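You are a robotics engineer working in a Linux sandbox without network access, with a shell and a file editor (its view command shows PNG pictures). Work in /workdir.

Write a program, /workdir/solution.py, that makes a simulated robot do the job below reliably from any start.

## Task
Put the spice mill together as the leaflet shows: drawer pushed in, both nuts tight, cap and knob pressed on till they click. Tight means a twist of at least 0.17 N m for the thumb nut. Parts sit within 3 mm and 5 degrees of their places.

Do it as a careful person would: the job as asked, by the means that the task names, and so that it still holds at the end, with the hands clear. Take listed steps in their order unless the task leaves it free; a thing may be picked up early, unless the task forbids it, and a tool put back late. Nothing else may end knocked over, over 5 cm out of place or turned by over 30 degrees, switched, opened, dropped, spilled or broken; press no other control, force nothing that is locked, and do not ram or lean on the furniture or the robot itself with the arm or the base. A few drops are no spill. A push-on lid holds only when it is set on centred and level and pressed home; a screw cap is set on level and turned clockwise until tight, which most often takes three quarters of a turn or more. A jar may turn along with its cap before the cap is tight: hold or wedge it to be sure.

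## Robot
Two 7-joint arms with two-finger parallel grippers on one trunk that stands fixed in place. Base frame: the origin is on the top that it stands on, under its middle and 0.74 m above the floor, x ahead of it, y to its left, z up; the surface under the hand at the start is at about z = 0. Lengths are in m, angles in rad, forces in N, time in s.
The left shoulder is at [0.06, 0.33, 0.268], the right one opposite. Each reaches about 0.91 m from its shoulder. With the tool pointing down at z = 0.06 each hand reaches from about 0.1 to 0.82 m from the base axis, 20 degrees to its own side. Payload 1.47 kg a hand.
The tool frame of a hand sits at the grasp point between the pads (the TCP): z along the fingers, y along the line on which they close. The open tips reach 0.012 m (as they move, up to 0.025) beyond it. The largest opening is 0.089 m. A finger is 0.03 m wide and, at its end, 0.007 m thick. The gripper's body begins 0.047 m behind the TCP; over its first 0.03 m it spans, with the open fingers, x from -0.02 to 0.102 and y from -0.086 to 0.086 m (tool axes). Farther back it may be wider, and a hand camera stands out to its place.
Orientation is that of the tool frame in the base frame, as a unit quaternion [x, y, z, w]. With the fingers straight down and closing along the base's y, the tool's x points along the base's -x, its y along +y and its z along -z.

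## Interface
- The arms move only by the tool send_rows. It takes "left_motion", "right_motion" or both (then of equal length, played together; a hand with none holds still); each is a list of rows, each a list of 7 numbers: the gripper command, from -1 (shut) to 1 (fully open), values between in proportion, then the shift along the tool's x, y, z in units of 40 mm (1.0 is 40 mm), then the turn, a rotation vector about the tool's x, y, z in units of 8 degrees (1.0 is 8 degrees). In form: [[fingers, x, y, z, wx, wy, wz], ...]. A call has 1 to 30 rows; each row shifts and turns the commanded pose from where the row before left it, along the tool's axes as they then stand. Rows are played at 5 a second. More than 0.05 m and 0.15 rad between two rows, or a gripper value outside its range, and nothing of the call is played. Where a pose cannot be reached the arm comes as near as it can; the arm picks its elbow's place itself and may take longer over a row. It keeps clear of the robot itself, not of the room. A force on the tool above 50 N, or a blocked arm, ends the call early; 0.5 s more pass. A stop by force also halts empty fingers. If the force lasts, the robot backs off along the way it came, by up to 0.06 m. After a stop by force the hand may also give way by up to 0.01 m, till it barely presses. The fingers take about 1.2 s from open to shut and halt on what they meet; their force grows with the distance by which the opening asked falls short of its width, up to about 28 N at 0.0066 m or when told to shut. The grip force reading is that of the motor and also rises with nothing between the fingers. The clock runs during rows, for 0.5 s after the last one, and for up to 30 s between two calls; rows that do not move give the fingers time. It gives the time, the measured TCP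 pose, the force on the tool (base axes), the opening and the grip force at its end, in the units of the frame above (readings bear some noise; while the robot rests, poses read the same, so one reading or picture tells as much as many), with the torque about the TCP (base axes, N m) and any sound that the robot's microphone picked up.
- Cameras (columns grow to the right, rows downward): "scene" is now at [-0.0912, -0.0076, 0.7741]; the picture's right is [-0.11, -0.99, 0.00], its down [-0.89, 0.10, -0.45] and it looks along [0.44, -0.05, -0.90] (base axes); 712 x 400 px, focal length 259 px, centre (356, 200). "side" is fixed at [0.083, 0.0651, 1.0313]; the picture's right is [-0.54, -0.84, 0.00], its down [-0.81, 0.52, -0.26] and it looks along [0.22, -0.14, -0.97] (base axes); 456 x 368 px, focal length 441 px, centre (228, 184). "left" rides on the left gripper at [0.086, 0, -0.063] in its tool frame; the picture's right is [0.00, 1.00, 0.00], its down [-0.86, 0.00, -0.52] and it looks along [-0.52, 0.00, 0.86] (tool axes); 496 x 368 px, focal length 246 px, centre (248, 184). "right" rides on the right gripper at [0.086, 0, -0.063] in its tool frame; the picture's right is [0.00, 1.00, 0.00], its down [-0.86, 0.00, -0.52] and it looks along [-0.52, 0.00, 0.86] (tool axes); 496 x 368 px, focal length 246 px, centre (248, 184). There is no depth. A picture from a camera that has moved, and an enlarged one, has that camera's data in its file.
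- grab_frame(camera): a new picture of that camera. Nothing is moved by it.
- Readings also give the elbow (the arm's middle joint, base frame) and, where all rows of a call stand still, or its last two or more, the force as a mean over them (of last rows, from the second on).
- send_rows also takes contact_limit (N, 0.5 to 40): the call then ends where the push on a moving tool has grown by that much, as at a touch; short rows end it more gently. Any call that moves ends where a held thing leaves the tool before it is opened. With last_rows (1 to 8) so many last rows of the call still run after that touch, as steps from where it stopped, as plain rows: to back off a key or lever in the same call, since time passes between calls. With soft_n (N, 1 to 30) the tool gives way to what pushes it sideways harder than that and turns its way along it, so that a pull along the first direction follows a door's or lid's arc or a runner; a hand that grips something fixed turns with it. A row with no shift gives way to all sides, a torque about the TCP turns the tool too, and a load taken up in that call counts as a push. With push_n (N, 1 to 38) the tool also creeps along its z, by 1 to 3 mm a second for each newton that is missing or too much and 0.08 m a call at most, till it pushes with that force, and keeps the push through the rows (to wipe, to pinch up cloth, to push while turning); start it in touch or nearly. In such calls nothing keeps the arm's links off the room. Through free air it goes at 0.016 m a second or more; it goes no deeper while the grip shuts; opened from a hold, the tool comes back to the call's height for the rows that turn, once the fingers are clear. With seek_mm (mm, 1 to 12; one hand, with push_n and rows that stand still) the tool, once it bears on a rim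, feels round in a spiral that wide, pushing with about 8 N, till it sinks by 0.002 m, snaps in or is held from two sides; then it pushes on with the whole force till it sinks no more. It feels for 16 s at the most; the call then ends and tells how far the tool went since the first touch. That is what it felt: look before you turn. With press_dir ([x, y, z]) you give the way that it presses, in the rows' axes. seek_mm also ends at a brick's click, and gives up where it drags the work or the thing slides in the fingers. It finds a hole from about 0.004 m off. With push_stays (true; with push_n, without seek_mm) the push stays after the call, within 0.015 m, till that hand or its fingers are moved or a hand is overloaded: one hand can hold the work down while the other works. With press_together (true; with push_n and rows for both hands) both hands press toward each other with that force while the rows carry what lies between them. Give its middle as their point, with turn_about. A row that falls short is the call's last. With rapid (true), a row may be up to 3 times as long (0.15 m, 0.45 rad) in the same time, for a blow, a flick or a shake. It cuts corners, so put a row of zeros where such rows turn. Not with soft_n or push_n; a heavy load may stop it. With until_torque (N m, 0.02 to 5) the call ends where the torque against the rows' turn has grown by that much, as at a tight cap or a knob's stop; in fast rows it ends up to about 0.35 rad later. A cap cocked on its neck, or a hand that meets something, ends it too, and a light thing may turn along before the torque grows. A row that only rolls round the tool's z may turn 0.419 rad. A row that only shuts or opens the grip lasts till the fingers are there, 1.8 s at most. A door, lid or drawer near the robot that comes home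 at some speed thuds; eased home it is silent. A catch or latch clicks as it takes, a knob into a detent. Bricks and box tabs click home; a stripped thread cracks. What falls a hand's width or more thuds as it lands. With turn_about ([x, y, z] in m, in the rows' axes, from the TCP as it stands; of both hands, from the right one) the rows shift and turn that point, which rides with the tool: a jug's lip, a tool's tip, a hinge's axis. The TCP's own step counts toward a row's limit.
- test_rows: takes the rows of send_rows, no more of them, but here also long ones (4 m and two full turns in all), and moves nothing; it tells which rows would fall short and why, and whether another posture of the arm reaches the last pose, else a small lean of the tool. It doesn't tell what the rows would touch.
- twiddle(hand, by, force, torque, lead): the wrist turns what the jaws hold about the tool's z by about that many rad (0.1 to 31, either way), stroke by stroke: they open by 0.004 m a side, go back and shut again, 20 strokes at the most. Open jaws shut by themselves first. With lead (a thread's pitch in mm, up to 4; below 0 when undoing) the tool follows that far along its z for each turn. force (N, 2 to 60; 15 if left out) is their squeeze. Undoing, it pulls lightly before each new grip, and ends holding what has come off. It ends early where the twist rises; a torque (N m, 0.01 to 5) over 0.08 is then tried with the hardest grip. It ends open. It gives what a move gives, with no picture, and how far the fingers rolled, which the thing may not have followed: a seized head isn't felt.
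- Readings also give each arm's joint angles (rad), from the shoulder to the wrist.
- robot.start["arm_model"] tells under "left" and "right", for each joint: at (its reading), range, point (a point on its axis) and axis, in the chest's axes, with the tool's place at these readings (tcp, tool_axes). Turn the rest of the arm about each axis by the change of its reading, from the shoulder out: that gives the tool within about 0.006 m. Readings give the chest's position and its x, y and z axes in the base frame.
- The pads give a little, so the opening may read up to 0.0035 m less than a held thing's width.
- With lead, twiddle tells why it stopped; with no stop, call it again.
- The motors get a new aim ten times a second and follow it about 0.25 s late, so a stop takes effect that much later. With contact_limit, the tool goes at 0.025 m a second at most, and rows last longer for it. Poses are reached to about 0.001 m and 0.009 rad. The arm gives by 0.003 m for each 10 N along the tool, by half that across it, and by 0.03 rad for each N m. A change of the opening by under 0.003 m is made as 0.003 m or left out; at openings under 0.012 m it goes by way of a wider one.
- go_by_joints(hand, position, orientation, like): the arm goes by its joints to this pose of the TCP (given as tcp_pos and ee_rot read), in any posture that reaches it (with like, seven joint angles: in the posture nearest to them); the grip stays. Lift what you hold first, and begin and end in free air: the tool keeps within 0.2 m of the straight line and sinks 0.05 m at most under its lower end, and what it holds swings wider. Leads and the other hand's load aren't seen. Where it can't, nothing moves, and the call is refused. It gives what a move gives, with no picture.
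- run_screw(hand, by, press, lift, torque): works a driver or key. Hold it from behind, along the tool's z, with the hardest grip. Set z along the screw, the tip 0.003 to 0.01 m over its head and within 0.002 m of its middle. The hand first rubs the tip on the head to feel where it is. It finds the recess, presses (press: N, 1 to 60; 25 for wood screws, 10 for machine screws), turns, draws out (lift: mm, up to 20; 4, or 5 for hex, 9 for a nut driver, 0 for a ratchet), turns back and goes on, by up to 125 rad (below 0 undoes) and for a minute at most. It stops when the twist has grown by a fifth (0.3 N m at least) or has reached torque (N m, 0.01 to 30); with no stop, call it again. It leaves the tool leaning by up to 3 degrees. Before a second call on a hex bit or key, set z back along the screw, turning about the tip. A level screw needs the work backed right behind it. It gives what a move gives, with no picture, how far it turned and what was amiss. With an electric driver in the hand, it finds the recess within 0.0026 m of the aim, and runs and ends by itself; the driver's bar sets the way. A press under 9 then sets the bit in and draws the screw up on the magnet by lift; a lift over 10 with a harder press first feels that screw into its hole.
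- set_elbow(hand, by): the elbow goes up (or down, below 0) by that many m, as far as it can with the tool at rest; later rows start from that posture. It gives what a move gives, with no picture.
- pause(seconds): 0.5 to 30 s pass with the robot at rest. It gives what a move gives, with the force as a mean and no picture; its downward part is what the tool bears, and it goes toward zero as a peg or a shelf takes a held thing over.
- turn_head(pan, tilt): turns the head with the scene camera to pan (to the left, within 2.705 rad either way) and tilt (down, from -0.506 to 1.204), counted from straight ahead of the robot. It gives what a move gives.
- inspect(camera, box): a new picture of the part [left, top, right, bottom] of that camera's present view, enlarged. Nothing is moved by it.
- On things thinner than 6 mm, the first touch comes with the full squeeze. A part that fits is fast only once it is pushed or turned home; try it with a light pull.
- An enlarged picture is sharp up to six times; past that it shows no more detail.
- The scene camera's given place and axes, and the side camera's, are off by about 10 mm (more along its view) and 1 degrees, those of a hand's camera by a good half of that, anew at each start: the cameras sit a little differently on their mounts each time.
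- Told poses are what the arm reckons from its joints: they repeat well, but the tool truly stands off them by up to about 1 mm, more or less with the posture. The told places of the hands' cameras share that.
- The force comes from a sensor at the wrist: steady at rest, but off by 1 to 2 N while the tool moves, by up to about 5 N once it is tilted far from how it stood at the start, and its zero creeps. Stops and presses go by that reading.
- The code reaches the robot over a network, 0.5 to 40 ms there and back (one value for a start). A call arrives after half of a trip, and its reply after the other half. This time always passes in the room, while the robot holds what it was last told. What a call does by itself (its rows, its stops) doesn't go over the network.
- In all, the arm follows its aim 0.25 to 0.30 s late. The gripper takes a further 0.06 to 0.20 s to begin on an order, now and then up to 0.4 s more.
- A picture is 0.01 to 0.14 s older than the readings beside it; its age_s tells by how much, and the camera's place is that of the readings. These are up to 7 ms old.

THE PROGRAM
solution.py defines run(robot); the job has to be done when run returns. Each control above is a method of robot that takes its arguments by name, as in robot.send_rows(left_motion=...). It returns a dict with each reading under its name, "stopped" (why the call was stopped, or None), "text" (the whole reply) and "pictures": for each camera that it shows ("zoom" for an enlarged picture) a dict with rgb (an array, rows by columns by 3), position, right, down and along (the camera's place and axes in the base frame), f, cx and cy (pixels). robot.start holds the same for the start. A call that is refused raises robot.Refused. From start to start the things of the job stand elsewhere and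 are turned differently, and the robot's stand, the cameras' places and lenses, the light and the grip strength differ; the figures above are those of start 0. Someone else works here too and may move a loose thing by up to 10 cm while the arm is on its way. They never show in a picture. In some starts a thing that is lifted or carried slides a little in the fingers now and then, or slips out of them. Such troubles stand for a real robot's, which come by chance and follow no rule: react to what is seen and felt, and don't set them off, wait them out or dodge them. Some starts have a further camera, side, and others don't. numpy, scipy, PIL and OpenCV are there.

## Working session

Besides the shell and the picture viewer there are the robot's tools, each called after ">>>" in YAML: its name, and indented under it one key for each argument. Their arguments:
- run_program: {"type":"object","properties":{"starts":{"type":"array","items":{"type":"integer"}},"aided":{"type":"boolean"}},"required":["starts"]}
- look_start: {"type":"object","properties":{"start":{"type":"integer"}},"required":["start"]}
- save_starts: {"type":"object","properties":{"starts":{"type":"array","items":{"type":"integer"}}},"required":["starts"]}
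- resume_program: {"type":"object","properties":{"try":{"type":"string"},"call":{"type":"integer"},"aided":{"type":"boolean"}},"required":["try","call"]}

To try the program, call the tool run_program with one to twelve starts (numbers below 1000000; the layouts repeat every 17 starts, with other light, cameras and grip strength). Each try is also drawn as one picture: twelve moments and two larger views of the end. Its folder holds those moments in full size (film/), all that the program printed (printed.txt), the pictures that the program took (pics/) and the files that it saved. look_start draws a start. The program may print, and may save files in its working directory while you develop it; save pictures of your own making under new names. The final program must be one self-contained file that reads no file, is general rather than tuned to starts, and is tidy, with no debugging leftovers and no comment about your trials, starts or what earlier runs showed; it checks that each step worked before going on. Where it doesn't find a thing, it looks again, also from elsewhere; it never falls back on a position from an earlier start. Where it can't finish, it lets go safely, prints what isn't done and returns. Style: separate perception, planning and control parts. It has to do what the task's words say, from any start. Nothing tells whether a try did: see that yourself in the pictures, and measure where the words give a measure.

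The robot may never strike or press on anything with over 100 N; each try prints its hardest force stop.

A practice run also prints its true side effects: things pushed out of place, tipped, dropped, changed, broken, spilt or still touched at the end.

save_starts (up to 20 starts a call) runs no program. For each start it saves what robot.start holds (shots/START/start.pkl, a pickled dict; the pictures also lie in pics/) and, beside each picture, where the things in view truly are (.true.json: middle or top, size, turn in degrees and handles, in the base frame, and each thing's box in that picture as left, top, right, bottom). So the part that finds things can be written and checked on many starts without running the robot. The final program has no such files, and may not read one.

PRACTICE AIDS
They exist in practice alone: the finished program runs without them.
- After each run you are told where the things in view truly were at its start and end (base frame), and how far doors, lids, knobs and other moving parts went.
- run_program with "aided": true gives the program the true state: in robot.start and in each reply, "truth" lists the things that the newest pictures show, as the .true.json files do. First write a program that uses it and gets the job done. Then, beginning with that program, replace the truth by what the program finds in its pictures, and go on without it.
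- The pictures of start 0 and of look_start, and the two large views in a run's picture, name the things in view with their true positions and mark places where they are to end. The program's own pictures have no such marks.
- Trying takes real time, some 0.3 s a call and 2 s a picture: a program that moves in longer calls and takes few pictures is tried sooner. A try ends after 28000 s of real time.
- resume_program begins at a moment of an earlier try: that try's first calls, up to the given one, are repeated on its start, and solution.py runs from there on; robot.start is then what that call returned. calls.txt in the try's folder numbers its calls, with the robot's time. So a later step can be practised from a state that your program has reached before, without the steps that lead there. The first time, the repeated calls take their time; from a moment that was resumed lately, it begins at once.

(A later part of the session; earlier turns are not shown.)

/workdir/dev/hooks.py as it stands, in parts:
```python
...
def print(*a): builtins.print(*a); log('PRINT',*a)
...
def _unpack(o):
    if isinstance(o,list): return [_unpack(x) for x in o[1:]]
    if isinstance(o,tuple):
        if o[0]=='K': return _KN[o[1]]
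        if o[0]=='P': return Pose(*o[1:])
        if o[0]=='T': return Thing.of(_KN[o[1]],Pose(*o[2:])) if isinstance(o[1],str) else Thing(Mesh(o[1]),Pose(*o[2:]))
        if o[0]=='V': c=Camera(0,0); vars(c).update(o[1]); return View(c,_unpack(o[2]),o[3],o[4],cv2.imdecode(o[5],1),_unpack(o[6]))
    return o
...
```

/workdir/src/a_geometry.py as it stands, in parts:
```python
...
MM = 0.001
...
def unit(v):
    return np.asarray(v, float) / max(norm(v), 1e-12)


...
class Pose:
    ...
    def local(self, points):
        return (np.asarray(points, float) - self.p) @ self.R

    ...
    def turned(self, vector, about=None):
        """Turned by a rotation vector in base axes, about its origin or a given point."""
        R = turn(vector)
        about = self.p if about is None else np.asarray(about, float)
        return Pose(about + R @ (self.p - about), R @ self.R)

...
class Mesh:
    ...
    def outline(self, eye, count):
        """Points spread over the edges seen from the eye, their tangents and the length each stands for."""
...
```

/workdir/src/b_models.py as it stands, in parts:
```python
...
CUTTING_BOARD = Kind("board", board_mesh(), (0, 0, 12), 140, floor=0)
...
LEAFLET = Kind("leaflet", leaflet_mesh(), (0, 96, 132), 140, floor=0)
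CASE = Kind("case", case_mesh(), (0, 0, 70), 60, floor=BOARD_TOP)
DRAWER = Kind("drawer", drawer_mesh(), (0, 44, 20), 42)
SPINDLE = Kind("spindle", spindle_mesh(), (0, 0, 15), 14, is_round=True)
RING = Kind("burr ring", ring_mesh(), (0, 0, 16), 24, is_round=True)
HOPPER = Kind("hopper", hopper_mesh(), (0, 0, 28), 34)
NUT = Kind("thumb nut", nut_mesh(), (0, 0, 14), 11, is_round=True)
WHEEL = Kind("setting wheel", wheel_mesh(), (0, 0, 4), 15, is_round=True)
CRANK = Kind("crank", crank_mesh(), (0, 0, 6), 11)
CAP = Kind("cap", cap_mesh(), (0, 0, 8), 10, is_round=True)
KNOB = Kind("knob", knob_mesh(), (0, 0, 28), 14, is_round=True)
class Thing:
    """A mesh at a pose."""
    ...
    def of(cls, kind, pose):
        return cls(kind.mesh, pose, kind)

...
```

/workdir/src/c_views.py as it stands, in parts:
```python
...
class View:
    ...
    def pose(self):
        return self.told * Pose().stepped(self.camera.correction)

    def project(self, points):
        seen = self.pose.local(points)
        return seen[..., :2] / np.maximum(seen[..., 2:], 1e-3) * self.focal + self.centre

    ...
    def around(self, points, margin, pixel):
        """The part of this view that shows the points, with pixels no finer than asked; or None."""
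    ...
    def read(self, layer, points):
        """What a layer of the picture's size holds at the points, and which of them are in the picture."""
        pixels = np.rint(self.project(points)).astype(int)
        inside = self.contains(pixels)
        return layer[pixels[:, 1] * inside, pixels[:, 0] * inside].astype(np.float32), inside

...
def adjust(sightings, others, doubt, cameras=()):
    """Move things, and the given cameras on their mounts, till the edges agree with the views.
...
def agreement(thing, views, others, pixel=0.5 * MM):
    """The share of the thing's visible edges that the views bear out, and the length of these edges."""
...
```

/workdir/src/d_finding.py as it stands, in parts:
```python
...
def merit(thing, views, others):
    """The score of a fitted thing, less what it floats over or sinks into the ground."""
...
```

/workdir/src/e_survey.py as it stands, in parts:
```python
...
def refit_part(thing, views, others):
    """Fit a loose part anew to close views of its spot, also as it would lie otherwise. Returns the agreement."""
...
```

```bash
cd /workdir; cat src/r_job.py; ls dev; cat dev/L; cat dev/build.py
```

```text
# ======================================================================================
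# The job
# ======================================================================================
LEAD, TIGHT, TIGHT_ENOUGH = 1 * MM, 0.235, 0.195  # the nuts' thread, and their twists in N m
TRIES = 7


class Job:
    def __init__(self, robot):
        self.rig, self.scene = Rig(robot), Scene()
        self.planner = Planner({side: hand.chain for side, hand in self.rig.hands.items()}, self.scene)
        self.mover = Mover(self.rig, self.planner)
        self.lookout = Lookout(self.rig, self.mover)

    def steps(self):
        drawer, spindle, ring, hopper, first_nut, second_nut, wheel, crank, cap, knob = SEATS
        return [("look the table over", self.lookout.set_up),
                ("turn the case to face the robot", self.turn_case),
                ("put the drawer in", self.mount, drawer),
                ("push the drawer home", self.push_drawer, drawer),
                ("put the spindle in", self.mount, spindle),
                ("put the burr ring in", self.mount, ring),
                ("put the hopper on", self.mount, hopper),
                ("start the first nut", self.mount, first_nut),
                ("tighten the first nut", self.tighten, first_nut),
                ("start the second nut", self.mount, second_nut),
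                ("tighten the second nut", self.tighten, second_nut),
                ("put the setting wheel on", self.mount, wheel),
                ("put the crank on", self.mount_crank, crank),
                ("put the cap on", self.mount, cap),
                ("press the cap till it clicks", self.press_cap),
                ("put the knob on", self.mount, knob),
                ("press the knob till it clicks", self.pinch_knob)]

    def run(self):
        steps = self.steps()
        while steps and self.attempt(*steps[0]):
            steps.pop(0)
        self.stand_clear()
        print("Not done: " + "; ".join(step[0] for step in steps) if steps else "The spice mill is put together.")

    def attempt(self, name, step, *arguments):
        """Do a step; after a setback come clear and try again."""
        for tried in range(TRIES):
            try:
                if tried:
                    self.mover.come_clear()
                if self.lookout.mill_lost:
                    self.lookout.review()
                step(*arguments)
                self.planner.barred = []
                return True
            except Setback as setback:
                print(f"Trying to {name}: {setback}.")
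        return False

    def stand_clear(self):
        for _ in range(3):
            try:
                self.mover.come_clear()
                for hand in self.rig.hands.values():
                    self.mover.park(hand)
                    hand.set_opening(WIDEST)
                return
            except Setback as setback:
                print(f"Trying to stand clear: {setback}.")

    # ---- Getting hold of parts

    def take(self, thing, transfer):
        hand = self.mover.travel(transfer.take)
        self.lookout.confirm(hand, thing)
        self.mover.pick(hand, thing, transfer.grasp)
        return hand

    def shift(self, thing, sweep=(), leeway=0.0):
        """Lay a part on a free spot, upright if that can be done; tells whether there was a way."""
        self.planner.leeway = leeway
        transfer = self.planner.shifting(thing, True, sweep) or self.planner.shifting(thing, False, sweep)
        self.planner.leeway = 0.0
        if transfer:
            self.take(thing, transfer)
            self.mover.put_down(transfer.leave)
        return bool(transfer)

    def clear(self, sweep, keep=None, also_free=()):
        """Move loose parts out of a sweep."""
        for thing in self.planner.in_the_way(sweep, [thing for thing in self.scene.loose if thing is not keep]):
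            if self.lookout.examine(thing) and self.planner.in_the_way(sweep, [thing]):
                if not any(self.shift(thing, [*sweep, *also_free], leeway) for leeway in (0.0, 2 * MM)):
                    raise Setback(f"the {thing.kind.name} is in the way and cannot be taken")

    def plan_mounting(self, thing, seat):
        """A transfer of the part to its seat; or None, once things lie better for the next try."""
        for leeway in (0.0, 2 * MM):
            self.planner.leeway = leeway
            transfer = self.planner.mounting(thing, seat)
            self.planner.leeway = 0.0
            if transfer or self.shift(thing, (), leeway):
                return transfer
        if self.planner.barred:
            self.planner.barred = []
            return None
        for other in sorted(self.scene.loose, key=lambda other: norm(other.middle - thing.middle))[1:3]:
            if norm(other.middle - thing.middle) < 0.12 and self.lookout.examine(other) and self.shift(other):
                return None
        raise Setback(f"there is no way to take the {thing.kind.name}")

    def fetch(self, seat):
        """Take up the part for a seat, with the way there cleared. Returns the hand and its stance at the seat."""
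        for _ in range(6):
            thing = self.lookout.get(seat.kind, self.scene.place_of(seat).p)
            if transfer := self.plan_mounting(thing, seat):
                sweep = self.planner.sweep(transfer.leave, transfer.grasp.load(seat.kind))
                self.clear(sweep, thing, self.planner.sweep(transfer.take))
                return self.take(thing, transfer), transfer.leave
        raise Setback(f"the {seat.kind.name} cannot be brought to lie well")

    # ---- Putting parts on

    def present(self, hand, seat, stance):
        """Hold the load before its seat and look at both. Returns the tool's pose that sets it on."""
        for _ in range(3):
            self.mover.travel(stance)
            self.lookout.check_load(hand)
            self.lookout.check_mill(hand)
            grasp = Grasp(hand.load.pose.inverse(), hand.width)
            tool = min((self.scene.place_of(seat) * level(seat.short, yaw) * grasp.pose for yaw in seat.yaws),
                       key=lambda pose: norm(stance.tool.step_to(pose)[3:]))
            off = stance.tool.step_to(tool)
            if norm(off[:3]) < 7 * MM + norm(seat.short) * (seat.kind is not DRAWER) and norm(off[3:]) < 8 * DEG:
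                return tool
            stance = self.planner.seating(seat, hand.side, grasp, self.planner.rooms(self.scene.things)[hand.side])
        raise Setback(f"the {seat.kind.name} keeps sliding in the fingers")

    def set_on(self, hand, seat, tool):
        way = self.scene.place_of(seat).R @ (seat.way - seat.short)
        out, mover = unit(way), self.mover
        if seat.kind is HOPPER:
            over_studs = tool.raised(22 * MM)
            led = self.scene.on_spindle(over_studs * hand.load.pose) * hand.load.pose.inverse()
            hand.feel(led.shifted(way - 22 * MM * EZ), 4, 5 * MM)
            mover.work_in(hand, led, out, overrun=0)
            hand.feel(over_studs)
        else:
            hand.feel(tool.shifted(way), 4, 5 * MM)
        if seat.kind is DRAWER:
            mover.work_in(hand, tool, out, limit=4, overrun=0)
        elif seat.kind is KNOB:
            mover.work_in(hand, tool, out, limit=2, overrun=0)
        else:
            mover.work_in(hand, tool, out)
        if seat.kind is NUT:
            self.start_thread(hand)
        if seat.kind is CAP:
            self.rig.sounds = ""
            hand.feel(hand.pose.raised(-9 * MM), 16, 1.5 * MM)
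            hand.nudge(4 * MM * EZ)

    def start_thread(self, hand):
        """Turn the nut on its stud under a light push, and pull to see that the thread has caught."""
        axis, roll, first = hand.held.pose.p, min(hand.stance.roll, 3.9), hand.aim.raised(-0.6 * MM)
        hand.follow([first.turned(-angle * EZ, axis).raised(-angle * LEAD / (2 * np.pi)) for angle in np.arange(0, roll, 0.13)])
        calm = hand.force[2]
        hand.nudge(2.5 * MM * EZ)
        if hand.force[2] > calm - 2.5:
            raise Setback("the nut's thread has not caught")
        hand.nudge(-2 * MM * EZ)

    def mount(self, seat):
        hand, stance = self.fetch(seat)
        for tries_left in (2, 1, 0):
            tool = self.present(hand, seat, stance)
            try:
                self.set_on(hand, seat, tool)
                break
            except Setback:
                if not hand.load or not tries_left:
                    raise
                stance = hand.stance
                self.mover.withdraw(hand)
        thing = self.mover.release(hand, self.scene.mill)
        if seat.kind is not DRAWER:
            self.verify(thing, seat, norm(seat.short))

    def verify(self, thing, seat, short=0.0):
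        """See that a part sits at its seat, or at most so far short of it. If not, it counts as loose again."""
        spindle = [self.scene.first(SPINDLE)] if seat.kind in (RING, HOPPER, WHEEL, CRANK) else []
        crank = [self.scene.first(CRANK)] if seat.kind in (CAP, KNOB) else []
        share = self.lookout.inspect_mill(thing, *spindle, *crank)
        off = self.scene.place_of(seat).local(thing.pose.p)
        if share < 0.7 * SEEN or norm(off[:2]) > 3 * MM or off[2] > short + 2.5 * MM or thing.pose.tilt > 7 * DEG:
            self.scene.mill.remove(thing)
            self.scene.loose.append(thing)
            raise Setback(f"the {seat.kind.name} is not seen at its place")
        if not short:
            thing.pose = thing.pose.raised(-off[2])

    # ---- The steps that are more than putting on

    def turn_case(self):
        """Turn the case on the board if its front faces away, so that the drawer cannot go in."""
        for _ in range(3):
            if self.planner.drawer_can_go_in(self.scene.case.pose):
                return
            stance = self.lookout.required(self.planner.turning_case(), "way to turn the case")
            self.clear(stance.sweep)
            hand = self.mover.travel(stance)
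            self.lookout.check_mill(hand)
            self.mover.close_in(hand, self.scene.case.pose * stance.grasp.pose)
            self.mover.grip(hand, stance.grasp.width)
            self.lookout.mill_lost = True
            hand.nudge(5.5 * MM * EZ, 2 * MM)
            for tool, _ in stance.sweep[1:]:
                hand.follow(hand.line(Pose(np.r_[tool.p[:2], hand.aim.p[2]], tool.R), 5 * MM, 0.07))
            hand.feel(hand.pose.raised(-8 * MM), 12, 1.5 * MM)
            self.scene.move_mill(level(np.r_[(hand.pose * stance.grasp.pose.inverse()).p[:2], CASE.floor],
                                       (hand.pose * stance.grasp.pose.inverse()).yaw))
            hand.stance = Stance(hand.side, hand.pose, stance.way, hand.joints, stance.opening)
            self.mover.withdraw(hand)
            self.lookout.inspect_mill(self.scene.case)
            self.lookout.mill_lost = False
        raise Setback("the case does not come round")

    def push_drawer(self, seat):
        """Take the drawer by its knob, lift its front, which sinks while it stands out, and push it home."""
        drawer = self.scene.first(DRAWER)
        for _ in range(3):
            if self.lookout.inspect_mill(drawer) < 0.7 * SEEN:
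                raise Setback("the drawer is not seen in the case")
            place, knob = self.scene.place_of(seat), drawer.pose(DRAWER_KNOB)
            if norm(knob - place(DRAWER_KNOB)) < 2.2 * MM:
                return
            transfer = self.lookout.required(self.planner.pushing(knob), "way to the drawer")
            self.clear(self.planner.sweep(transfer.take) + self.planner.sweep(transfer.leave))
            hand, home, inward = self.mover.travel(transfer.take), transfer.leave.tool, place.R @ EY
            self.mover.close_in(hand, transfer.take.tool)
            self.mover.grip(hand, DRAWER_KNOB_WIDTH)
            hand.feel(home.shifted((hand.pose.p - home.p) @ inward * inward), 6, 3 * MM)
            hand.feel(home.shifted(-4 * MM * inward), 6, 4 * MM)
            hand.feel(home.shifted(3 * MM * inward), 4, 1.5 * MM)
            drawer.pose, hand.stance = place.shifted(hand.pose.p - home.p), transfer.leave
            self.mover.withdraw(hand)
        raise Setback("the drawer is not home")

    def tighten(self, seat):
        """Run the nut down stroke by stroke, then turn it on in small steps till it is tight."""
        nut = min((t for t in self.scene.mill if t.kind is NUT), key=lambda t: norm(t.pose.p - self.scene.place_of(seat).p))
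        stance = self.planner.screwing(seat, nut)
        hand, width = self.mover.travel(stance), HANDLES[NUT][0].width
        self.lookout.check_mill(hand)
        place = self.scene.place_of(seat)
        first = Pose(np.r_[place.p[:2], stance.tool.p[2]], stance.tool.R)
        self.mover.close_in(hand, first)
        for _ in range(int(8 * 2 * np.pi / stance.roll) + 1):
            self.mover.grip(hand, width)
            stopped = hand.roll(stance.roll, until_torque=0.1)
            hand.set_opening(stance.opening)
            hand.roll(hand.chain.twist(stance.joints) - hand.chain.twist(hand.joints))
            if stopped:
                break
        hand.move(first)
        nut.pose = place
        calm, twist = hand.torque[2], 0.0
        self.mover.grip(hand, width)
        for _ in range(10):
            hand.roll(8 * DEG, 4 * DEG)
            twist = max(twist, hand.torque[2] - calm)
            if twist > TIGHT:
                break
        self.mover.withdraw(hand)
        self.lookout.inspect_mill(nut)
        if twist < TIGHT_ENOUGH or nut.pose.p[2] - place.p[2] > 2.5 * MM:
            raise Setback("the nut is not tight")

    def square_spindle(self):
        """Grip the spindle's square from one side after another till the fingers lie flat, and turn it in line."""
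        spindle = self.scene.first(SPINDLE)
        yaws = self.scene.case.pose.yaw + np.arange(4) * np.pi / 2
        stance = self.planner.gripping(spindle.pose(SPINDLE_SQUARE - 2.5 * MM * EZ), 7 * MM, yaws, [spindle], [9 * MM])
        hand = self.mover.travel(stance)
        self.lookout.check_mill(hand)
        self.mover.close_in(hand, self.scene.on_spindle(stance.tool))
        step = -np.sign(hand.chain.twist(hand.joints)) * 28 * DEG
        for steps in range(5):
            hand.set_opening(0)
            if hand.opening < 7.8 * MM:
                hand.roll(-steps * step, 0.2)
                break
            hand.set_opening(stance.opening)
            hand.roll(step)
        self.mover.withdraw(hand)

    def mount_crank(self, seat):
        self.square_spindle()
        self.mount(seat)

    def clicks(self):
        return self.rig.sounds.count("snap") - self.rig.sounds.count("pop")

    def press_cap(self, clicks=1):
        """Press on the cap with shut fingers, unless it has clicked."""
        if self.clicks() < clicks:
            cap = self.scene.first(CAP)
            stance = self.planner.gripping(cap.pose(18 * MM * EZ), 0, np.arange(12) * 30 * DEG, [cap], [0])
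            hand = self.mover.travel(stance)
            self.mover.close_in(hand, stance.tool)
            hand.feel(stance.tool.raised(-15 * MM), 27, 1.5 * MM)
            self.mover.withdraw(hand)
        if self.clicks() < clicks:
            raise Setback("the cap has not clicked")

    def pinch_knob(self):
        """Squeeze the knob onto the crank, which could not bear a push from above, and turn the crank to its place."""
        crank, knob, case = self.scene.first(CRANK), self.scene.first(KNOB), self.scene.case
        stance = self.planner.pinching(crank, knob)
        hand = self.mover.travel(stance)
        self.mover.close_in(hand, stance.tool)
        self.mover.grip(hand, KNOB_STACK)
        off = wrap(case.pose.yaw - crank.pose.yaw) * EZ
        if norm(off) > DEG:
            hand.follow(hand.line(hand.aim.turned(off, crank.pose.p), 3 * MM))
            crank.pose = crank.pose.turned(off)
        knob.pose = self.scene.place_of(SEATS[-1])
        self.mover.withdraw(hand)
        self.lookout.inspect_mill(crank, knob)
        if "pop" in self.rig.sounds:
            self.press_cap(2)
        if self.clicks() < 2:
            raise Setback("the knob has not clicked")
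        if abs(wrap(case.pose.yaw - crank.pose.yaw)) > 3 * DEG:
            raise Setback("the crank does not point along the case")


def run(robot):
    Job(robot).run()
L
a.txt
b.txt
base0.py
base1.py
boot
boot.pkl
boot.py
build.py
col.pkl
col.py
colS.pkl
common.py
corr.pkl
corr_007_start0.pkl
corr_007_start17.pkl
dims.py
e1.py
e10.py
e11.py
e2.py
e3.py
e4.py
e5.py
e6.py
e7.py
e8.py
e9.py
ed.py
exp1.py
exp2.py
exp3.py
exp4.py
exp5.py
exp6.py
fitcase.py
fitdims.py
fitfing.py
fitparts.py
hand0.py
hooks.py
maps.py
mk.sh
mont.py
p.prof
par.sh
plan.py
surv.py
t.py
t2.py
vis.py
why.py
#!/bin/bash
# L run [from-pattern] : compact log
f=$(ls -d /workdir/runs/$1*)/log.txt
awk -v p="${2:-.}" '$0~p{s=1} s' $f | grep -v '   find ' | sed -E 's/ +/ /g; s/\[ /[/g; s/ 0\.[0-9]s$//; s/ \]/]/g' | cut -c1-${3:-200}
"""build.py [final] [key=value ...] [+extra.py]"""
import glob,sys
src='\n\n\n'.join('\n'.join(l for l in open(f).read().rstrip('\n').split('\n') if not l.endswith('# DEV')) for f in sorted(glob.glob('/workdir/src/*.py')))+'\n'
if 'final' not in sys.argv:
    src='import os\nos.environ["OPENBLAS_NUM_THREADS"]="1"\n'+src+'CONFIG='+repr(dict(a.split('=',1) for a in sys.argv[1:] if '=' in a))+'\n'+open('/workdir/dev/hooks.py').read()+''.join(open('/workdir/dev/'+a[1:]).read() for a in sys.argv if a[0]=='+')
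compile(src,'solution.py','exec'); open('/workdir/solution.py','w').write(src); print(src.count('\n'),'lines')
```

```bash
cd /workdir; cat dev/hooks.py; cat dev/ed.py; ls runs | tail -15; ls runs/032_start0 | head -80
```

```text
import builtins, pickle, time as _time, os as _os, traceback as _tb
_log=open("log.txt","w"); _S={'t':0,'n':0,'truth':{},'job':None,'k':0}
np.set_printoptions(precision=1,suppress=True,linewidth=200); cv2.setNumThreads(1)
def log(*a): builtins.print(f"[{_S['n']} {_S['t']:.0f}]",*a,file=_log,flush=True)
def print(*a): builtins.print(*a); log('PRINT',*a)
_K={'mill drawer':DRAWER,'cone spindle':SPINDLE,'burr ring':RING,'mill hopper':HOPPER,'thumb nut':NUT,'setting wheel':WHEEL,'mill crank':CRANK,'spindle cap':CAP,'crank knob':KNOB,'spice mill case':CASE,'spice mill board':CUTTING_BOARD,'spice mill leaflet':LEAFLET}
def _err(th):
    c=[t for t in _S['truth'].get(th.kind.name,[])]
    if not c: return ''
    t=min(c,key=lambda t:norm(th.middle-t['centre']))
    return f"E{(th.middle-t['centre'])*1000}"+(f" tilt {th.pose.tilt/DEG:.1f}/{t['tilt']}" if th.pose.tilt>.004 or t['tilt'] else '')+(f" yaw {t['yaw']}" if th.kind is SPINDLE else '' if th.kind.is_round else f" dyaw {wrap(th.pose.yaw-t['yaw']*DEG,np.pi if th.kind in(HOPPER,CUTTING_BOARD) else 2*np.pi)/DEG:.1f}")
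def _draw(v,things,name):
    im=(255*np.clip(v.rgb.astype(np.float32)/255.,0,1)**.7).astype(np.uint8).copy()
    for t in things:
        P=t.pose(t.mesh.outline(t.pose.local(v.pose.p),t.mesh.samples)[0])
        if len(P): 
            for p in np.clip(v.project(P[v.meets(P,[o for o in things if o is not t])[0]>-.0015]),-9999,9999): cv2.circle(im,(int(p[0]*16),int(p[1]*16)),12,(255,0,255),-1,cv2.LINE_AA,4)
    _S['k']+=1; cv2.imwrite(f"v{_S['n']:04d}_{_S['k']%10}_{name.replace(' ','')}.jpg",im[:,:,::-1])
def _wrap(owner,name,after):
    f=owner[name] if isinstance(owner,dict) else getattr(owner,name)
    def g(*a,**k):
        t0=_time.process_time(); r=f(*a,**k); after(r,_time.process_time()-t0,*a,**k); return r
    owner.__setitem__(name,g) if isinstance(owner,dict) else setattr(owner,name,g)
def _call(r,dt,rig,control,**k):
    _S['n']+=1; _S['t']=r.get('time',_S['t']); new={}
    for t in r.get('truth') or []:
        if t['name'] in _K: new.setdefault(_K[t['name']].name,[]).append(t)
    _S['truth'].update(new)
    if _S.get('verbose') and control=='send_rows':
        h=rig.hands['left' if 'left_motion' in k else 'right']; log('      rows',len(k[h.side+'_motion']),h.pose.p*1000,'F',h.force,'M',np.round(h.torque,2).tolist(),f'q7 {h.joints[6]:.2f}')
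    if r.get('heard'): log('  HEARD',r['heard'])
    if r.get('stopped') and 'force on the tool changed' not in r['stopped']: log('  STOP',r['stopped'][:150])
_wrap(Rig,'call',_call)
G=globals()
def _dump(name,*obj): pickle.dump(_pack(obj),open(f"d{_S['n']:04d}_{name}.pkl",'wb'))
def _pack(o):
    if isinstance(o,Kind): return ('K',o.name)
    if isinstance(o,Pose): return ('P',o.p,o.R)
    if isinstance(o,Thing): return ('T',o.kind.name if o.kind and o.kind.name in _KN else (o.mesh.points,o.mesh.faces,o.mesh.materials),o.pose.p,o.pose.R)
    if isinstance(o,View): return ('V',vars(o.camera).copy(),_pack(o.told),o.focal,o.centre,cv2.imencode('.png',o.rgb)[1],_pack(o.body[:1]))
    if isinstance(o,(list,tuple)): return ['L']+[_pack(x) for x in o]
    return o
_KN={k.name:k for k in [*_K.values(),REST]}
def _unpack(o):
    if isinstance(o,list): return [_unpack(x) for x in o[1:]]
    if isinstance(o,tuple):
        if o[0]=='K': return _KN[o[1]]
        if o[0]=='P': return Pose(*o[1:])
        if o[0]=='T': return Thing.of(_KN[o[1]],Pose(*o[2:])) if isinstance(o[1],str) else Thing(Mesh(o[1]),Pose(*o[2:]))
        if o[0]=='V': c=Camera(0,0); vars(c).update(o[1]); return View(c,_unpack(o[2]),o[3],o[4],cv2.imdecode(o[5],1),_unpack(o[6]))
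    return o
def _show(tag,th,views,others,r,dt,extra=''):
    log(f'  {tag} {th.kind.name} {r:.2f} at {th.middle*1000}',_err(th),extra,f'{dt:.1f}s')
    for v in views: _draw(v,[th],tag+th.kind.name)
_wrap(G,'calibrate_on_fingers',lambda r,dt,cam,s:(log(f'  fingers {r:.2f}',cam.correction*1000,f'{dt:.1f}s'),[_draw(v,[f],'fingers') for f,v in s]))
_rp=refit_part
def refit_part(th,views,others):
    t0=_time.process_time(); _dump('part',th,views,others); r=_rp(th,views,others); _show('examine',th,views,others,r,_time.process_time()-t0,f'merit {merit(th,views,others):.0f}'); return r
_rl=refit_load
def refit_load(th,tool,view,others):
    t0=_time.process_time(); _dump('load',th,tool,view,others); b=tool.inverse()*th.pose; m=b(th.mesh.middle); r=_rl(th,tool,view,others); a=tool.inverse()*th.pose
    _show('load',th,[view],others,r,_time.process_time()-t0,f'moved {(a(th.mesh.middle)-m)*1000} {b.step_to(a)[3:]/DEG}'); return r
_rm=refit_mill
def refit_mill(m,views,others):
    t0=_time.process_time(); _dump('mill',m,views,others); b=m.pose; r=_rm(m,views,others); e=_err(Thing.of(CASE,m.pose))
    log(f'  mill {r:.2f} moved',b.step_to(m.pose)[[0,1,5]]*[1000,1000,1/DEG],e,f'{_time.process_time()-t0:.1f}s')
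    for v in views: _draw(v,[m],'mill')
    return r
_wrap(G,'find_part',lambda r,dt,kind,views,others,*a:log('  find',kind.name,*((f'{agreement(r,views,others)[0]:.2f} at',r.middle*1000,_err(r)) if r else ['NONE']),f'{dt:.1f}s'))
_wrap(Hand,'look',lambda r,dt,*a:_S.setdefault('views',[]).append(r) or _S['views'].__delitem__(slice(0,-2)))
_cf=Lookout.confirm
def _confirm(self,hand,th):
    m=th.middle
    try: _cf(self,hand,th)
    finally: v=_S['views'][-1:]; a=agreement(th,v,self.scene.things); _show('confirm',th,v,[],a[0],0,f'len {a[1]*1000:.0f} moved {(th.middle-m)*1000}')
Lookout.confirm=_confirm
def _im(r,dt,self,*parts):
    for th in parts: log(f'  inspect {th.kind.name} {r:.2f} case-frame',self.scene.case.pose.local(th.pose.p)*1000,_err(th))
    for v in _S['views']: _draw(v,parts,'inspect')
_wrap(Lookout,'inspect_mill',_im)
def _st(s): return f"{s.side[0]} t{180-s.tool.tilt/DEG:.0f} az{s.tool.yaw/DEG:.0f} o{(s.opening or 0)*1000:.0f} {s.tool.p*1000}"+(f' roll{s.roll:.1f}' if hasattr(s,'roll') else '')
def _tr(tag): return lambda r,dt,self,th,*a:log(' ',tag,th.kind.name,f'w{r.grasp.width*1000:.0f} take({_st(r.take)}) leave({_st(r.leave)}) c{r.cost:.1f}' if r else None,f'{dt:.1f}s')
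_wrap(Planner,'mounting',_tr('mounting')); _wrap(Planner,'shifting',_tr('shifting'))
for _n in('screwing','pinching','gripping','turning_case'): _wrap(Planner,_n,(lambda n:lambda r,dt,*a,**k:log(' ',n,r and _st(r),f'{dt:.1f}s'))(_n))
def _rt(r,dt,self,side,joints,boxes,stance):
    if r is None: log('  NOROUTE',side,np.round(joints,2).tolist(),'->',np.round(stance.joints,2).tolist(),_st(stance)); _dump('route',side,joints,stance.joints,stance.start,self.scene.things[3:],boxes.ranges)
_wrap(Planner,'route',_rt)
_fe=Hand.feel
def _feel(self,target,*a,**k):
    f0=self.force; r=_fe(self,target,*a,**k)
    if r or norm(self.pose.p-target.p)>.001: log('    feel',a,'touch' if r else 'free','off',(self.pose.p-target.p)*1000,'dF',self.force-f0)
    return r
Hand.feel=_feel
_wrap(Hand,'set_opening',lambda r,dt,h,o:o==0 and log(f'    shut {h.opening*1000:.1f}',*[t['yaw'] for t in _S['truth'].get('spindle',[]) if h.opening<.011]))
_wrap(Hand,'roll',lambda r,dt,h,a,*x,**k:(k or x) and log(f'    roll {a:.2f} Mz {h.torque[2]:.3f} F',h.force,f'z {h.pose.p[2]*1000:.1f} q7 {h.joints[6]:.2f}',*[t['yaw'] for t in _S['truth'].get('thumb nut',[]) if norm((t['centre']-h.pose.p)[:2])<.01]))
_at=Job.attempt
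def _attempt(self,name,*a):
    if _S.get('skip'):
        if name!=_S['skip']: return True
        _S['skip']=None
    sc=self.scene; log('STEP',name,f'cpu {_time.process_time():.0f}')
    pickle.dump(dict(name=name,n=_S['n'],start={k:v for k,v in _S['start'].items() if k!='truth'},scene=_pack([sc.fixed[3:],sc.mill,sc.loose]),head=vars(self.rig.head),sounds=self.rig.sounds,busy=self.planner.busy,hands={s:(vars(h.camera),_pack(h.aim),h.asked) for s,h in self.rig.hands.items()}),open(f"state{_S['n']:04d}.pkl",'wb'))
    _S['verbose']='verbose' in CONFIG and any(v in name for v in CONFIG['verbose'].split(','))
    if name==CONFIG.get('stop'): raise SystemExit
    r=_at(self,name,*a)
    if name.startswith('look') and r:
        for t in sc.fixed[3:]+sc.mill: log('  ',t.kind.name,t.pose.p*1000,_err(t))
    return r
Job.attempt=_attempt
def run(robot):
    start=robot.start; st=None
    if start['time']>0:
        st=pickle.load(open(CONFIG['resume'],'rb'))
        class Proxy:
            def __getattr__(s,n): return st['start'] if n=='start' else getattr(robot,n)
        _S.update(start=st['start'],n=st['n'],skip=st['name'],t=start['time']); job=Job(Proxy()); sc=job.scene
        f,sc.mill,sc.loose=_unpack(st['scene']); sc.fixed+=f; vars(job.rig.head).update(st['head']); job.rig.sounds=st['sounds']; job.planner.busy=st['busy']
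        for s,h in job.rig.hands.items(): c,a,h.asked=st['hands'][s]; vars(h.camera).update(c); h.aim=_unpack(a); h.read(start)
    else: _S['start']=start; job=Job(robot)
    try: (G[CONFIG['main']](job) if 'main' in CONFIG else job.run())
    except SystemExit: pass
    except Exception: log(_tb.format_exc()); raise
    log('END',f'cpu {_time.process_time():.0f}')
def edit(p,*pairs):
    p='/workdir/'+p; s=open(p).read()
    for a,b in pairs:
        if isinstance(a,tuple): i=s.index(a[0]); j=s.index(a[1],i) if a[1] else len(s); s=s[:i]+b+s[j:]
        else:
            assert a in s,(p,a); s=s.replace(a,b)
    open(p,'w').write(s)
024_start44
024_start45
024_start46
024_start47
024_start48
024_start49
024_start50
025_start0
026_start0
027_start0
028_start0
029_start0
030_start0
031_start0
032_start0
calls.txt
d0541_mill.pkl
d0558_part.pkl
d0570_load.pkl
d0572_mill.pkl
d0583_mill.pkl
d0591_part.pkl
d0604_load.pkl
d0606_mill.pkl
d0679_load.pkl
d0681_mill.pkl
d0754_load.pkl
d0756_mill.pkl
d0841_part.pkl
d0854_load.pkl
d0856_mill.pkl
d0897_mill.pkl
d0906_part.pkl
d0918_load.pkl
d0920_mill.pkl
d0932_mill.pkl
d0938_part.pkl
d1136_route.pkl
d1137_route.pkl
film
film.png
log.txt
pics
printed.txt
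solution.py
state0537.pkl
state0583.pkl
state0897.pkl
v0541_1_mill.jpg
v0558_2_examinecrank.jpg
v0558_3_examinecrank.jpg
v0562_4_confirmcrank.jpg
v0570_5_loadcrank.jpg
v0572_6_mill.jpg
v0583_0_inspect.jpg
v0583_7_mill.jpg
v0583_8_mill.jpg
v0583_9_inspect.jpg
v0591_1_examinecap.jpg
v0591_2_examinecap.jpg
v0595_3_confirmcap.jpg
v0604_4_loadcap.jpg
v0606_5_mill.jpg
v0679_6_loadcap.jpg
v0681_7_mill.jpg
v0754_8_loadcap.jpg
v0756_9_mill.jpg
v0841_0_examinecap.jpg
v0841_1_examinecap.jpg
v0845_2_confirmcap.jpg
v0854_3_loadcap.jpg
v0856_4_mill.jpg
v0897_5_mill.jpg
v0897_6_mill.jpg
v0897_7_inspect.jpg
v0897_8_inspect.jpg
v0906_0_examineknob.jpg
v0906_9_examineknob.jpg
v0910_1_confirmknob.jpg
v0918_2_loadknob.jpg
v0920_3_mill.jpg
v0932_4_mill.jpg
v0932_5_mill.jpg
v0932_6_inspect.jpg
v0932_7_inspect.jpg
v0938_8_examineknob.jpg
v0938_9_examineknob.jpg
```

```bash
cd /workdir; dev/L 032 'put the cap' 170 | grep -v 'rows' | grep -v 'feel' | head -60; cat dev/common.py | head -60
```

```text
[583 955] STEP put the cap on cpu 9
[591 968] examine cap 0.96 at [165.2 41.2 10.1] E[0.2 -0.8 0.1] tilt 90.3/90 merit 27 1.0s
[591 968] mounting cap w20 take(l t45 az-176 o36 [178.2 42.2 30.1]) leave(l t45 az-15 o32 [400.5 -35.7 182.6]) c4.0 4.2s
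[595 979] confirm cap 0.98 at [165.4 41.2 9.9] E[0.4 -0.8 -0.1] tilt 90.3/90 len 70 moved [0.1 0. -0.3]
[598 986] shut 19.2
[604 995] load cap 0.83 at [381. -30.4 227.4] E[-0. 0.6 -0.6] tilt 0.2/178 moved [0.1 -0. 0.3] [-0. -0. 0.1]
[606 996] mill 0.70 moved [-0.1 0.4 -0.1] E[-0.2 0.2 -0.4] dyaw 0.2
[679 1067] load cap 0.87 at [380.7 -30.5 227.1] E[-0.3 0.5 0.1] tilt 0.2/178 moved [-0.2 -0. 0.1] [0. 0. 0.1]
[681 1068] mill 0.64 moved [0.1 0.1 0.1] E[-0.1 0.3 -0.4] tilt 0.4/0 dyaw 0.3
[754 1139] load cap 0.91 at [381.5 -30.7 226.9] E[-0.5 0.3 -0.1] tilt 0.2/178 moved [-0.2 0. 0.] [-0.1 -0. 0.]
[756 1140] mill 0.66 moved [-0.1 0. 0.1] E[-0.1 0.3 -0.4] tilt 0.6/0 dyaw 0.4
[824 1207] PRINT Trying to put the cap on: the cap does not go into its place.
[841 1237] examine cap 0.92 at [165.8 36.9 10.7] E[0.8 -0.1 0.7] tilt 90.0/90 merit 27
[841 1237] mounting cap w20 take(r t15 az4 o36 [151.7 35.9 28.7]) leave(r t75 az135 o32 [368.3 -17.5 183.7]) c4.7 2.2s
[845 1245] confirm cap 0.89 at [165.6 37.1 10.4] E[0.6 0.1 0.4] tilt 89.8/90 len 96 moved [-0.2 0.2 -0.3]
[848 1252] shut 19.5
[854 1261] load cap 0.76 at [383. -30.6 229.1] E[1. -0.6 1.1] tilt 2.4/1 moved [-1.7 1. 1.4] [-1.1 0.4 2.]
[856 1262] mill 0.59 moved [1.2 -2.4 0.5] E[1.1 -2.1 -0.4] tilt 1.1/0 dyaw 0.9
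[886 1295] HEARD snap
[897 1309] mill 0.64 moved [-0.9 2.2 -0.5] E[0.2 0.1 -0.4] tilt 1.9/0 dyaw 0.4 1.3s
[897 1309] inspect cap 0.90 case-frame [-0.3 1.2 150.1] E[0.3 0.3 -0.6] tilt 2.8/1
[897 1309] inspect crank 0.90 case-frame [-0.9 0.8 138.9] E[-0. 1.4 0.1] tilt 4.4/2 dyaw -0.2
[897 1309] STEP press the cap till it clicks cpu 26
[897 1309] STEP put the knob on cpu 26
[906 1324] examine knob 0.69 at [204.3 -101.7 31.9] E[0.3 -0.7 -0.1] merit 28 1.6s
[906 1324] mounting knob w30 take(l t0 az-77 o46 [204.3 -101.7 55.1]) leave(l t4 az-60 o42 [381.5 -113.5 196.2]) c0.6 1.2s
[910 1331] confirm knob 0.79 at [204.6 -100.9 31.9] E[0.6 0.1 -0.1] len 152 moved [0.3 0.8 -0.]
[913 1338] shut 29.3
[918 1343] load knob 0.73 at [380.7 -111.4 238.7] E[-0.3 1.6 -2.3] tilt 2.1/3 moved [-2.2 0.1 2.6] [0.5 1. 0.9]
[920 1344] mill 0.69 moved [0.2 0.4 -0.1] E[0.3 0.5 -0.5] tilt 3.3/0 dyaw 0.2
[932 1364] mill 0.56 moved [0. 0.3 0.2] E[0.4 0.8 -0.6] tilt 5.6/0 dyaw 0.5 1.2s
[932 1364] inspect knob 0.80 case-frame [85.1 0.1 140.7] E[0. 0.4 -0.3] tilt 8.4/3
[932 1364] inspect crank 0.80 case-frame [-0.6 1.9 135.4] E[0.3 1.3 -0.9] tilt 9.8/3 dyaw -0.9
[932 1364] PRINT Trying to put the knob on: the knob is not seen at its place.
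[938 1374] examine knob 0.40 at [388. -107. 108.8] E[7. 7. -66.2] tilt 62.7/3 merit -6 1.0s
[1082 1527] PRINT Trying to put the knob on: the knob was not found.
[1136 1603] NOROUTE right [0.0, -0.6, -0.01, 2.22, 0.26, 1.52, -1.59] -> [2.31, -0.53, 0.0, 2.8, -0.01, 1.07, -0.04] r t12 az135 o0 [-94.8 -156.4 127.2]
[1137 1635] NOROUTE right [-0.66, -0.68, -0.02, 2.19, -0.01, 1.63, -0.67] -> [2.31, -0.53, 0.0, 2.8, -0.01, 1.07, -0.04] r t12 az135 o0 [-94.8 -156.4 127.2]
[1137 1635] PRINT Trying to put the knob on: there is no free way for the arm.
[1137 1635] NOROUTE right [-0.66, -0.68, -0.02, 2.19, -0.01, 1.63, -0.67] -> [2.22, -0.54, -0.0, 2.81, 0.06, 1.07, 0.22] r t12 az112 o0 [-87.5 -151.5 127.2]
[1137 1635] NOROUTE right [-0.66, -0.68, -0.02, 2.19, -0.01, 1.63, -0.67] -> [2.22, -0.54, -0.0, 2.81, 0.06, 1.07, 0.22] r t12 az112 o0 [-87.5 -151.5 127.2]
[1137 1635] PRINT Trying to put the knob on: there is no free way for the arm.
[1137 1635] NOROUTE right [-0.66, -0.68, -0.02, 2.19, -0.01, 1.63, -0.67] -> [2.4, -0.55, 0.0, 2.82, -0.08, 1.07, -0.3] r t12 az158 o0 [-99.6 -163.6 127.2]
[1137 1635] NOROUTE right [-0.66, -0.68, -0.02, 2.19, -0.01, 1.63, -0.67] -> [2.4, -0.55, 0.0, 2.82, -0.08, 1.07, -0.3] r t12 az158 o0 [-99.6 -163.6 127.2]
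[1137 1635] PRINT Trying to put the knob on: there is no free way for the arm.
[1137 1635] NOROUTE right [-0.66, -0.68, -0.02, 2.19, -0.01, 1.63, -0.67] -> [2.31, -0.44, 0.0, 2.57, -0.01, 1.22, -0.04] r t12 az135 o0 [-125.9 -125.2 181.6]
[1137 1635] NOROUTE right [-0.66, -0.68, -0.02, 2.19, -0.01, 1.63, -0.67] -> [2.31, -0.44, 0.0, 2.57, -0.01, 1.22, -0.04] r t12 az135 o0 [-125.9 -125.2 181.6]
[1137 1635] PRINT Trying to put the knob on: there is no free way for the arm.
[1137 1635] NOROUTE right [-0.66, -0.68, -0.02, 2.19, -0.01, 1.63, -0.67] -> [2.45, -0.47, 0.0, 2.6, -0.06, 1.22, -0.27] r t12 az158 o0 [-140.3 -146.8 181.6]
[1137 1635] NOROUTE right [-0.66, -0.68, -0.02, 2.19, -0.01, 1.63, -0.67] -> [2.45, -0.47, 0.0, 2.6, -0.06, 1.22, -0.27] r t12 az158 o0 [-140.3 -146.8 181.6]
[1137 1635] PRINT Trying to put the knob on: there is no free way for the arm.
[1139 1653] PRINT Not done: put the knob on; press the knob till it clicks
[1139 1653] END cpu 190
import sys, json, pickle, glob, time, os
import numpy as np, cv2
from scipy.spatial.transform import Rotation
np.set_printoptions(precision=3,suppress=True,linewidth=170)
def load(*names):
    for n in names: exec(compile(open('/workdir/src/'+n).read(),n,'exec'),globals())
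def pic(path):
    d=json.load(open(path.replace('.png','.json')))
    d={k:(np.array(v) if isinstance(v,list) else v) for k,v in d.items()}
    d['rgb']=cv2.imread(path)[:,:,::-1].copy(); return d
def sheet(ims,out,cols=3,w=520):
    ims=[cv2.resize(i,(w,int(i.shape[0]*w/i.shape[1])),interpolation=cv2.INTER_AREA if i.shape[1]>w else cv2.INTER_CUBIC) for i in ims]
    h=max(i.shape[0] for i in ims); rows=(len(ims)+cols-1)//cols
    M=np.zeros((rows*h,cols*w,3),np.uint8)
    for k,i in enumerate(ims): M[(k//cols)*h:(k//cols)*h+i.shape[0],(k%cols)*w:(k%cols+1)*w]=i
    cv2.imwrite(out,M[:,:,::-1])
def ds(l): return pickle.load(open(glob.glob(f'/workdir/runs/02[34]_start{34+l}/data.pkl')[0],'rb'))
def mos(z): return np.vstack([np.hstack([t['rgb'] for t in row]) for row in z])
```

```bash
cd /workdir; cat > dev/dd.py <<'E'
"""load the current sources with the dump helpers"""
import glob,os,pickle,sys,time
os.environ["OPENBLAS_NUM_THREADS"]="1"
for f in sorted(glob.glob('/workdir/src/*.py')): exec(compile(open(f).read(),f,'exec'))
_h=open('/workdir/dev/hooks.py').read()
_K={'mill drawer':DRAWER,'cone spindle':SPINDLE,'burr ring':RING,'mill hopper':HOPPER,'thumb nut':NUT,'setting wheel':WHEEL,'mill crank':CRANK,'spindle cap':CAP,'crank knob':KNOB,'spice mill case':CASE,'spice mill board':CUTTING_BOARD,'spice mill leaflet':LEAFLET}
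exec(_h[_h.index('def _pack'):_h.index('def _show')])
np.set_printoptions(precision=1,suppress=True,linewidth=200)
def load(p): return _unpack(pickle.load(open(p,'rb')))
def draw(v,things,gamma=.7):
    im=(255*np.clip(v.rgb.astype(np.float32)/255.,0,1)**gamma).astype(np.uint8).copy()
    for t in things:
        P=t.pose(t.mesh.outline(t.pose.local(v.pose.p),t.mesh.samples)[0])
        for p in np.clip(v.project(P),-9999,9999): cv2.circle(im,(int(p[0]*16),int(p[1]*16)),12,(255,0,255),-1,cv2.LINE_AA,4)
    return im
def sheet(ims,name,cols=4,w=400):
    ims=[cv2.resize(i,(w,int(w*368/496)),interpolation=cv2.INTER_AREA) for i in ims]
    while len(ims)%cols: ims.append(ims[0]*0)
    cv2.imwrite(name,np.vstack([np.hstack(ims[i:i+cols]) for i in range(0,len(ims),cols)])[:,:,::-1])
E
cat > /tmp/t.py <<'E'
exec(open('/workdir/dev/dd.py').read())
ims=[]
for n in ('0591','0841'):
    th,views,others=load(f'/workdir/runs/032_start0/d{n}_part.pkl')
    for v in views:
        c=v.around(th.corners,6*MM,0.05*MM); ims.append(draw(c,[]))
        print(v.pose.p*1000, th.middle*1000, th.pose.R[:,2].round(2).tolist(), (unit(v.pose.p-th.middle)@th.pose.R[:,2]).round(2))
sheet(ims,'/tmp/o.jpg',4,350)
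E
python3 /tmp/t.py
```

```text
[211.8 155.1 154.8] [165.4  41.4   9.4] [-1.0, -0.07, 0.0] -0.29
[167.  -80.9 166.6] [165.4  41.4   9.4] [-1.0, -0.07, 0.0] 0.04
[214.1 -70.9 167. ] [165.7  41.2  10.4] [1.0, 0.07, -0.0] 0.2
[165.2 163.8 155.8] [165.7  41.2  10.4] [1.0, 0.07, -0.0] 0.04
```

View /tmp/o.jpg

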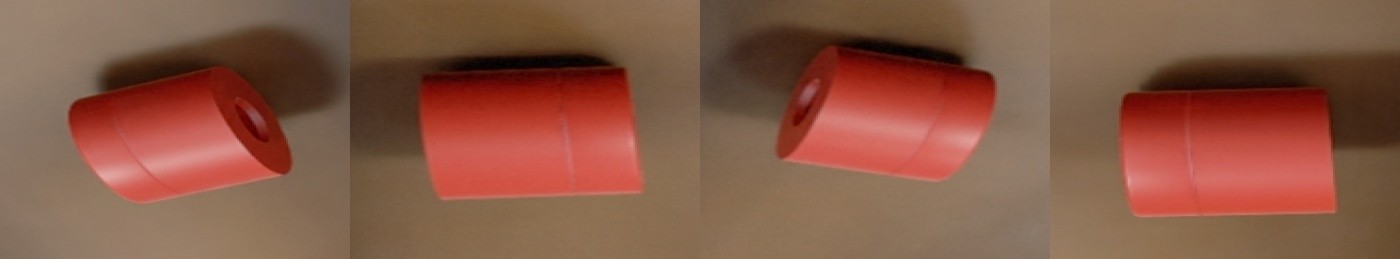

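```bash
cd /workdir; cat > /tmp/t.py <<'E'
exec(open('/workdir/dev/dd.py').read())
ims=[]
for n in ('0591','0841'):
    th,views,others=load(f'/workdir/runs/032_start0/d{n}_part.pkl')
    adjust([(th, views, np.repeat([4 * MM, 0.2], 3), 0.5 * MM)], others, 4 * MM)
    fl=Thing.of(th.kind,th.pose.turned(np.pi*th.pose.R[:,0],th.middle))
    for t in (th,fl):
        adjust([(t, views, np.repeat([1 * MM, 0.1], 3), 0.5 * MM)], others, 1 * MM)
        print(n,t.pose.R[:,2].round(2).tolist(),[round(x,3) for x in agreement(t,views,others)],[round(x,3) for x in agreement(t,views,others,.2*MM)],merit(t,views,others))
    refit_part(th,views,others); print(th.pose.R[:,2].round(2).tolist())
E
python3 /tmp/t.py; ls runs/023_start34 | head -30; sed -n 1,60p dev/surv.py
```

```text
0591 [-1.0, -0.08, 0.0] [np.float64(0.938), np.float64(0.178)] [np.float64(0.833), np.float64(0.178)] 26.264784
0591 [1.0, 0.08, -0.01] [np.float64(0.964), np.float64(0.176)] [np.float64(0.847), np.float64(0.176)] 27.212086
[1.0, 0.08, -0.0]
0841 [1.0, 0.07, 0.0] [np.float64(0.784), np.float64(0.165)] [np.float64(0.621), np.float64(0.165)] 20.26087
0841 [-1.0, -0.07, -0.0] [np.float64(0.782), np.float64(0.187)] [np.float64(0.647), np.float64(0.187)] 21.870605
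[-1.0, -0.07, 0.0]
calls.txt
data.pkl
film
film.png
log.txt
pics
printed.txt
solution.py
from boot import *
def run(l,pic=False):
    t0=time.time(); cams,V,T,things=booted(l); wide=[v for v in V if v.tag in('head','survey')]; txt=f'{l:2d}'
    for kind in SEARCH_ORDER[:7]+SEARCH_ORDER[6:]:
        t1=time.time(); th=find_part(kind,wide,things)
        if not th: txt+=f' {kind.name[-4:]}:NONE'; continue
        e=judge(th,T); a=agreement(th,wide,things)[0]; bad=e[0]>3.5 or e[1]>8 or e[2]>4
        txt+=f' {kind.name[-4:]}:'+'/'.join(map(str,th.merit))+f',{a*100:.0f}'+(f'[BAD {e[0]:.0f} {e[1]:.0f} {e[2]:.0f}]' if bad else '')+(f'({time.time()-t1:.0f}s)' if time.time()-t1>4 else ''); things.append(th)
    print(txt,round(time.time()-t0),flush=True)
    pickle.dump([(t.kind.name,t.pose.p,t.pose.R) for t in things[3:]],open(f'boot/s{l}.pkl','wb'))
    if pic: sheet([draw(wide[0],things[3:])[:,450:1700],*[draw(v,things[3:]) for v in wide[1:]]],'/workdir/pics/m.png',2,1000)
if __name__=='__main__':
    for l in map(int,sys.argv[1:]): run(l,len(sys.argv)==2)
```

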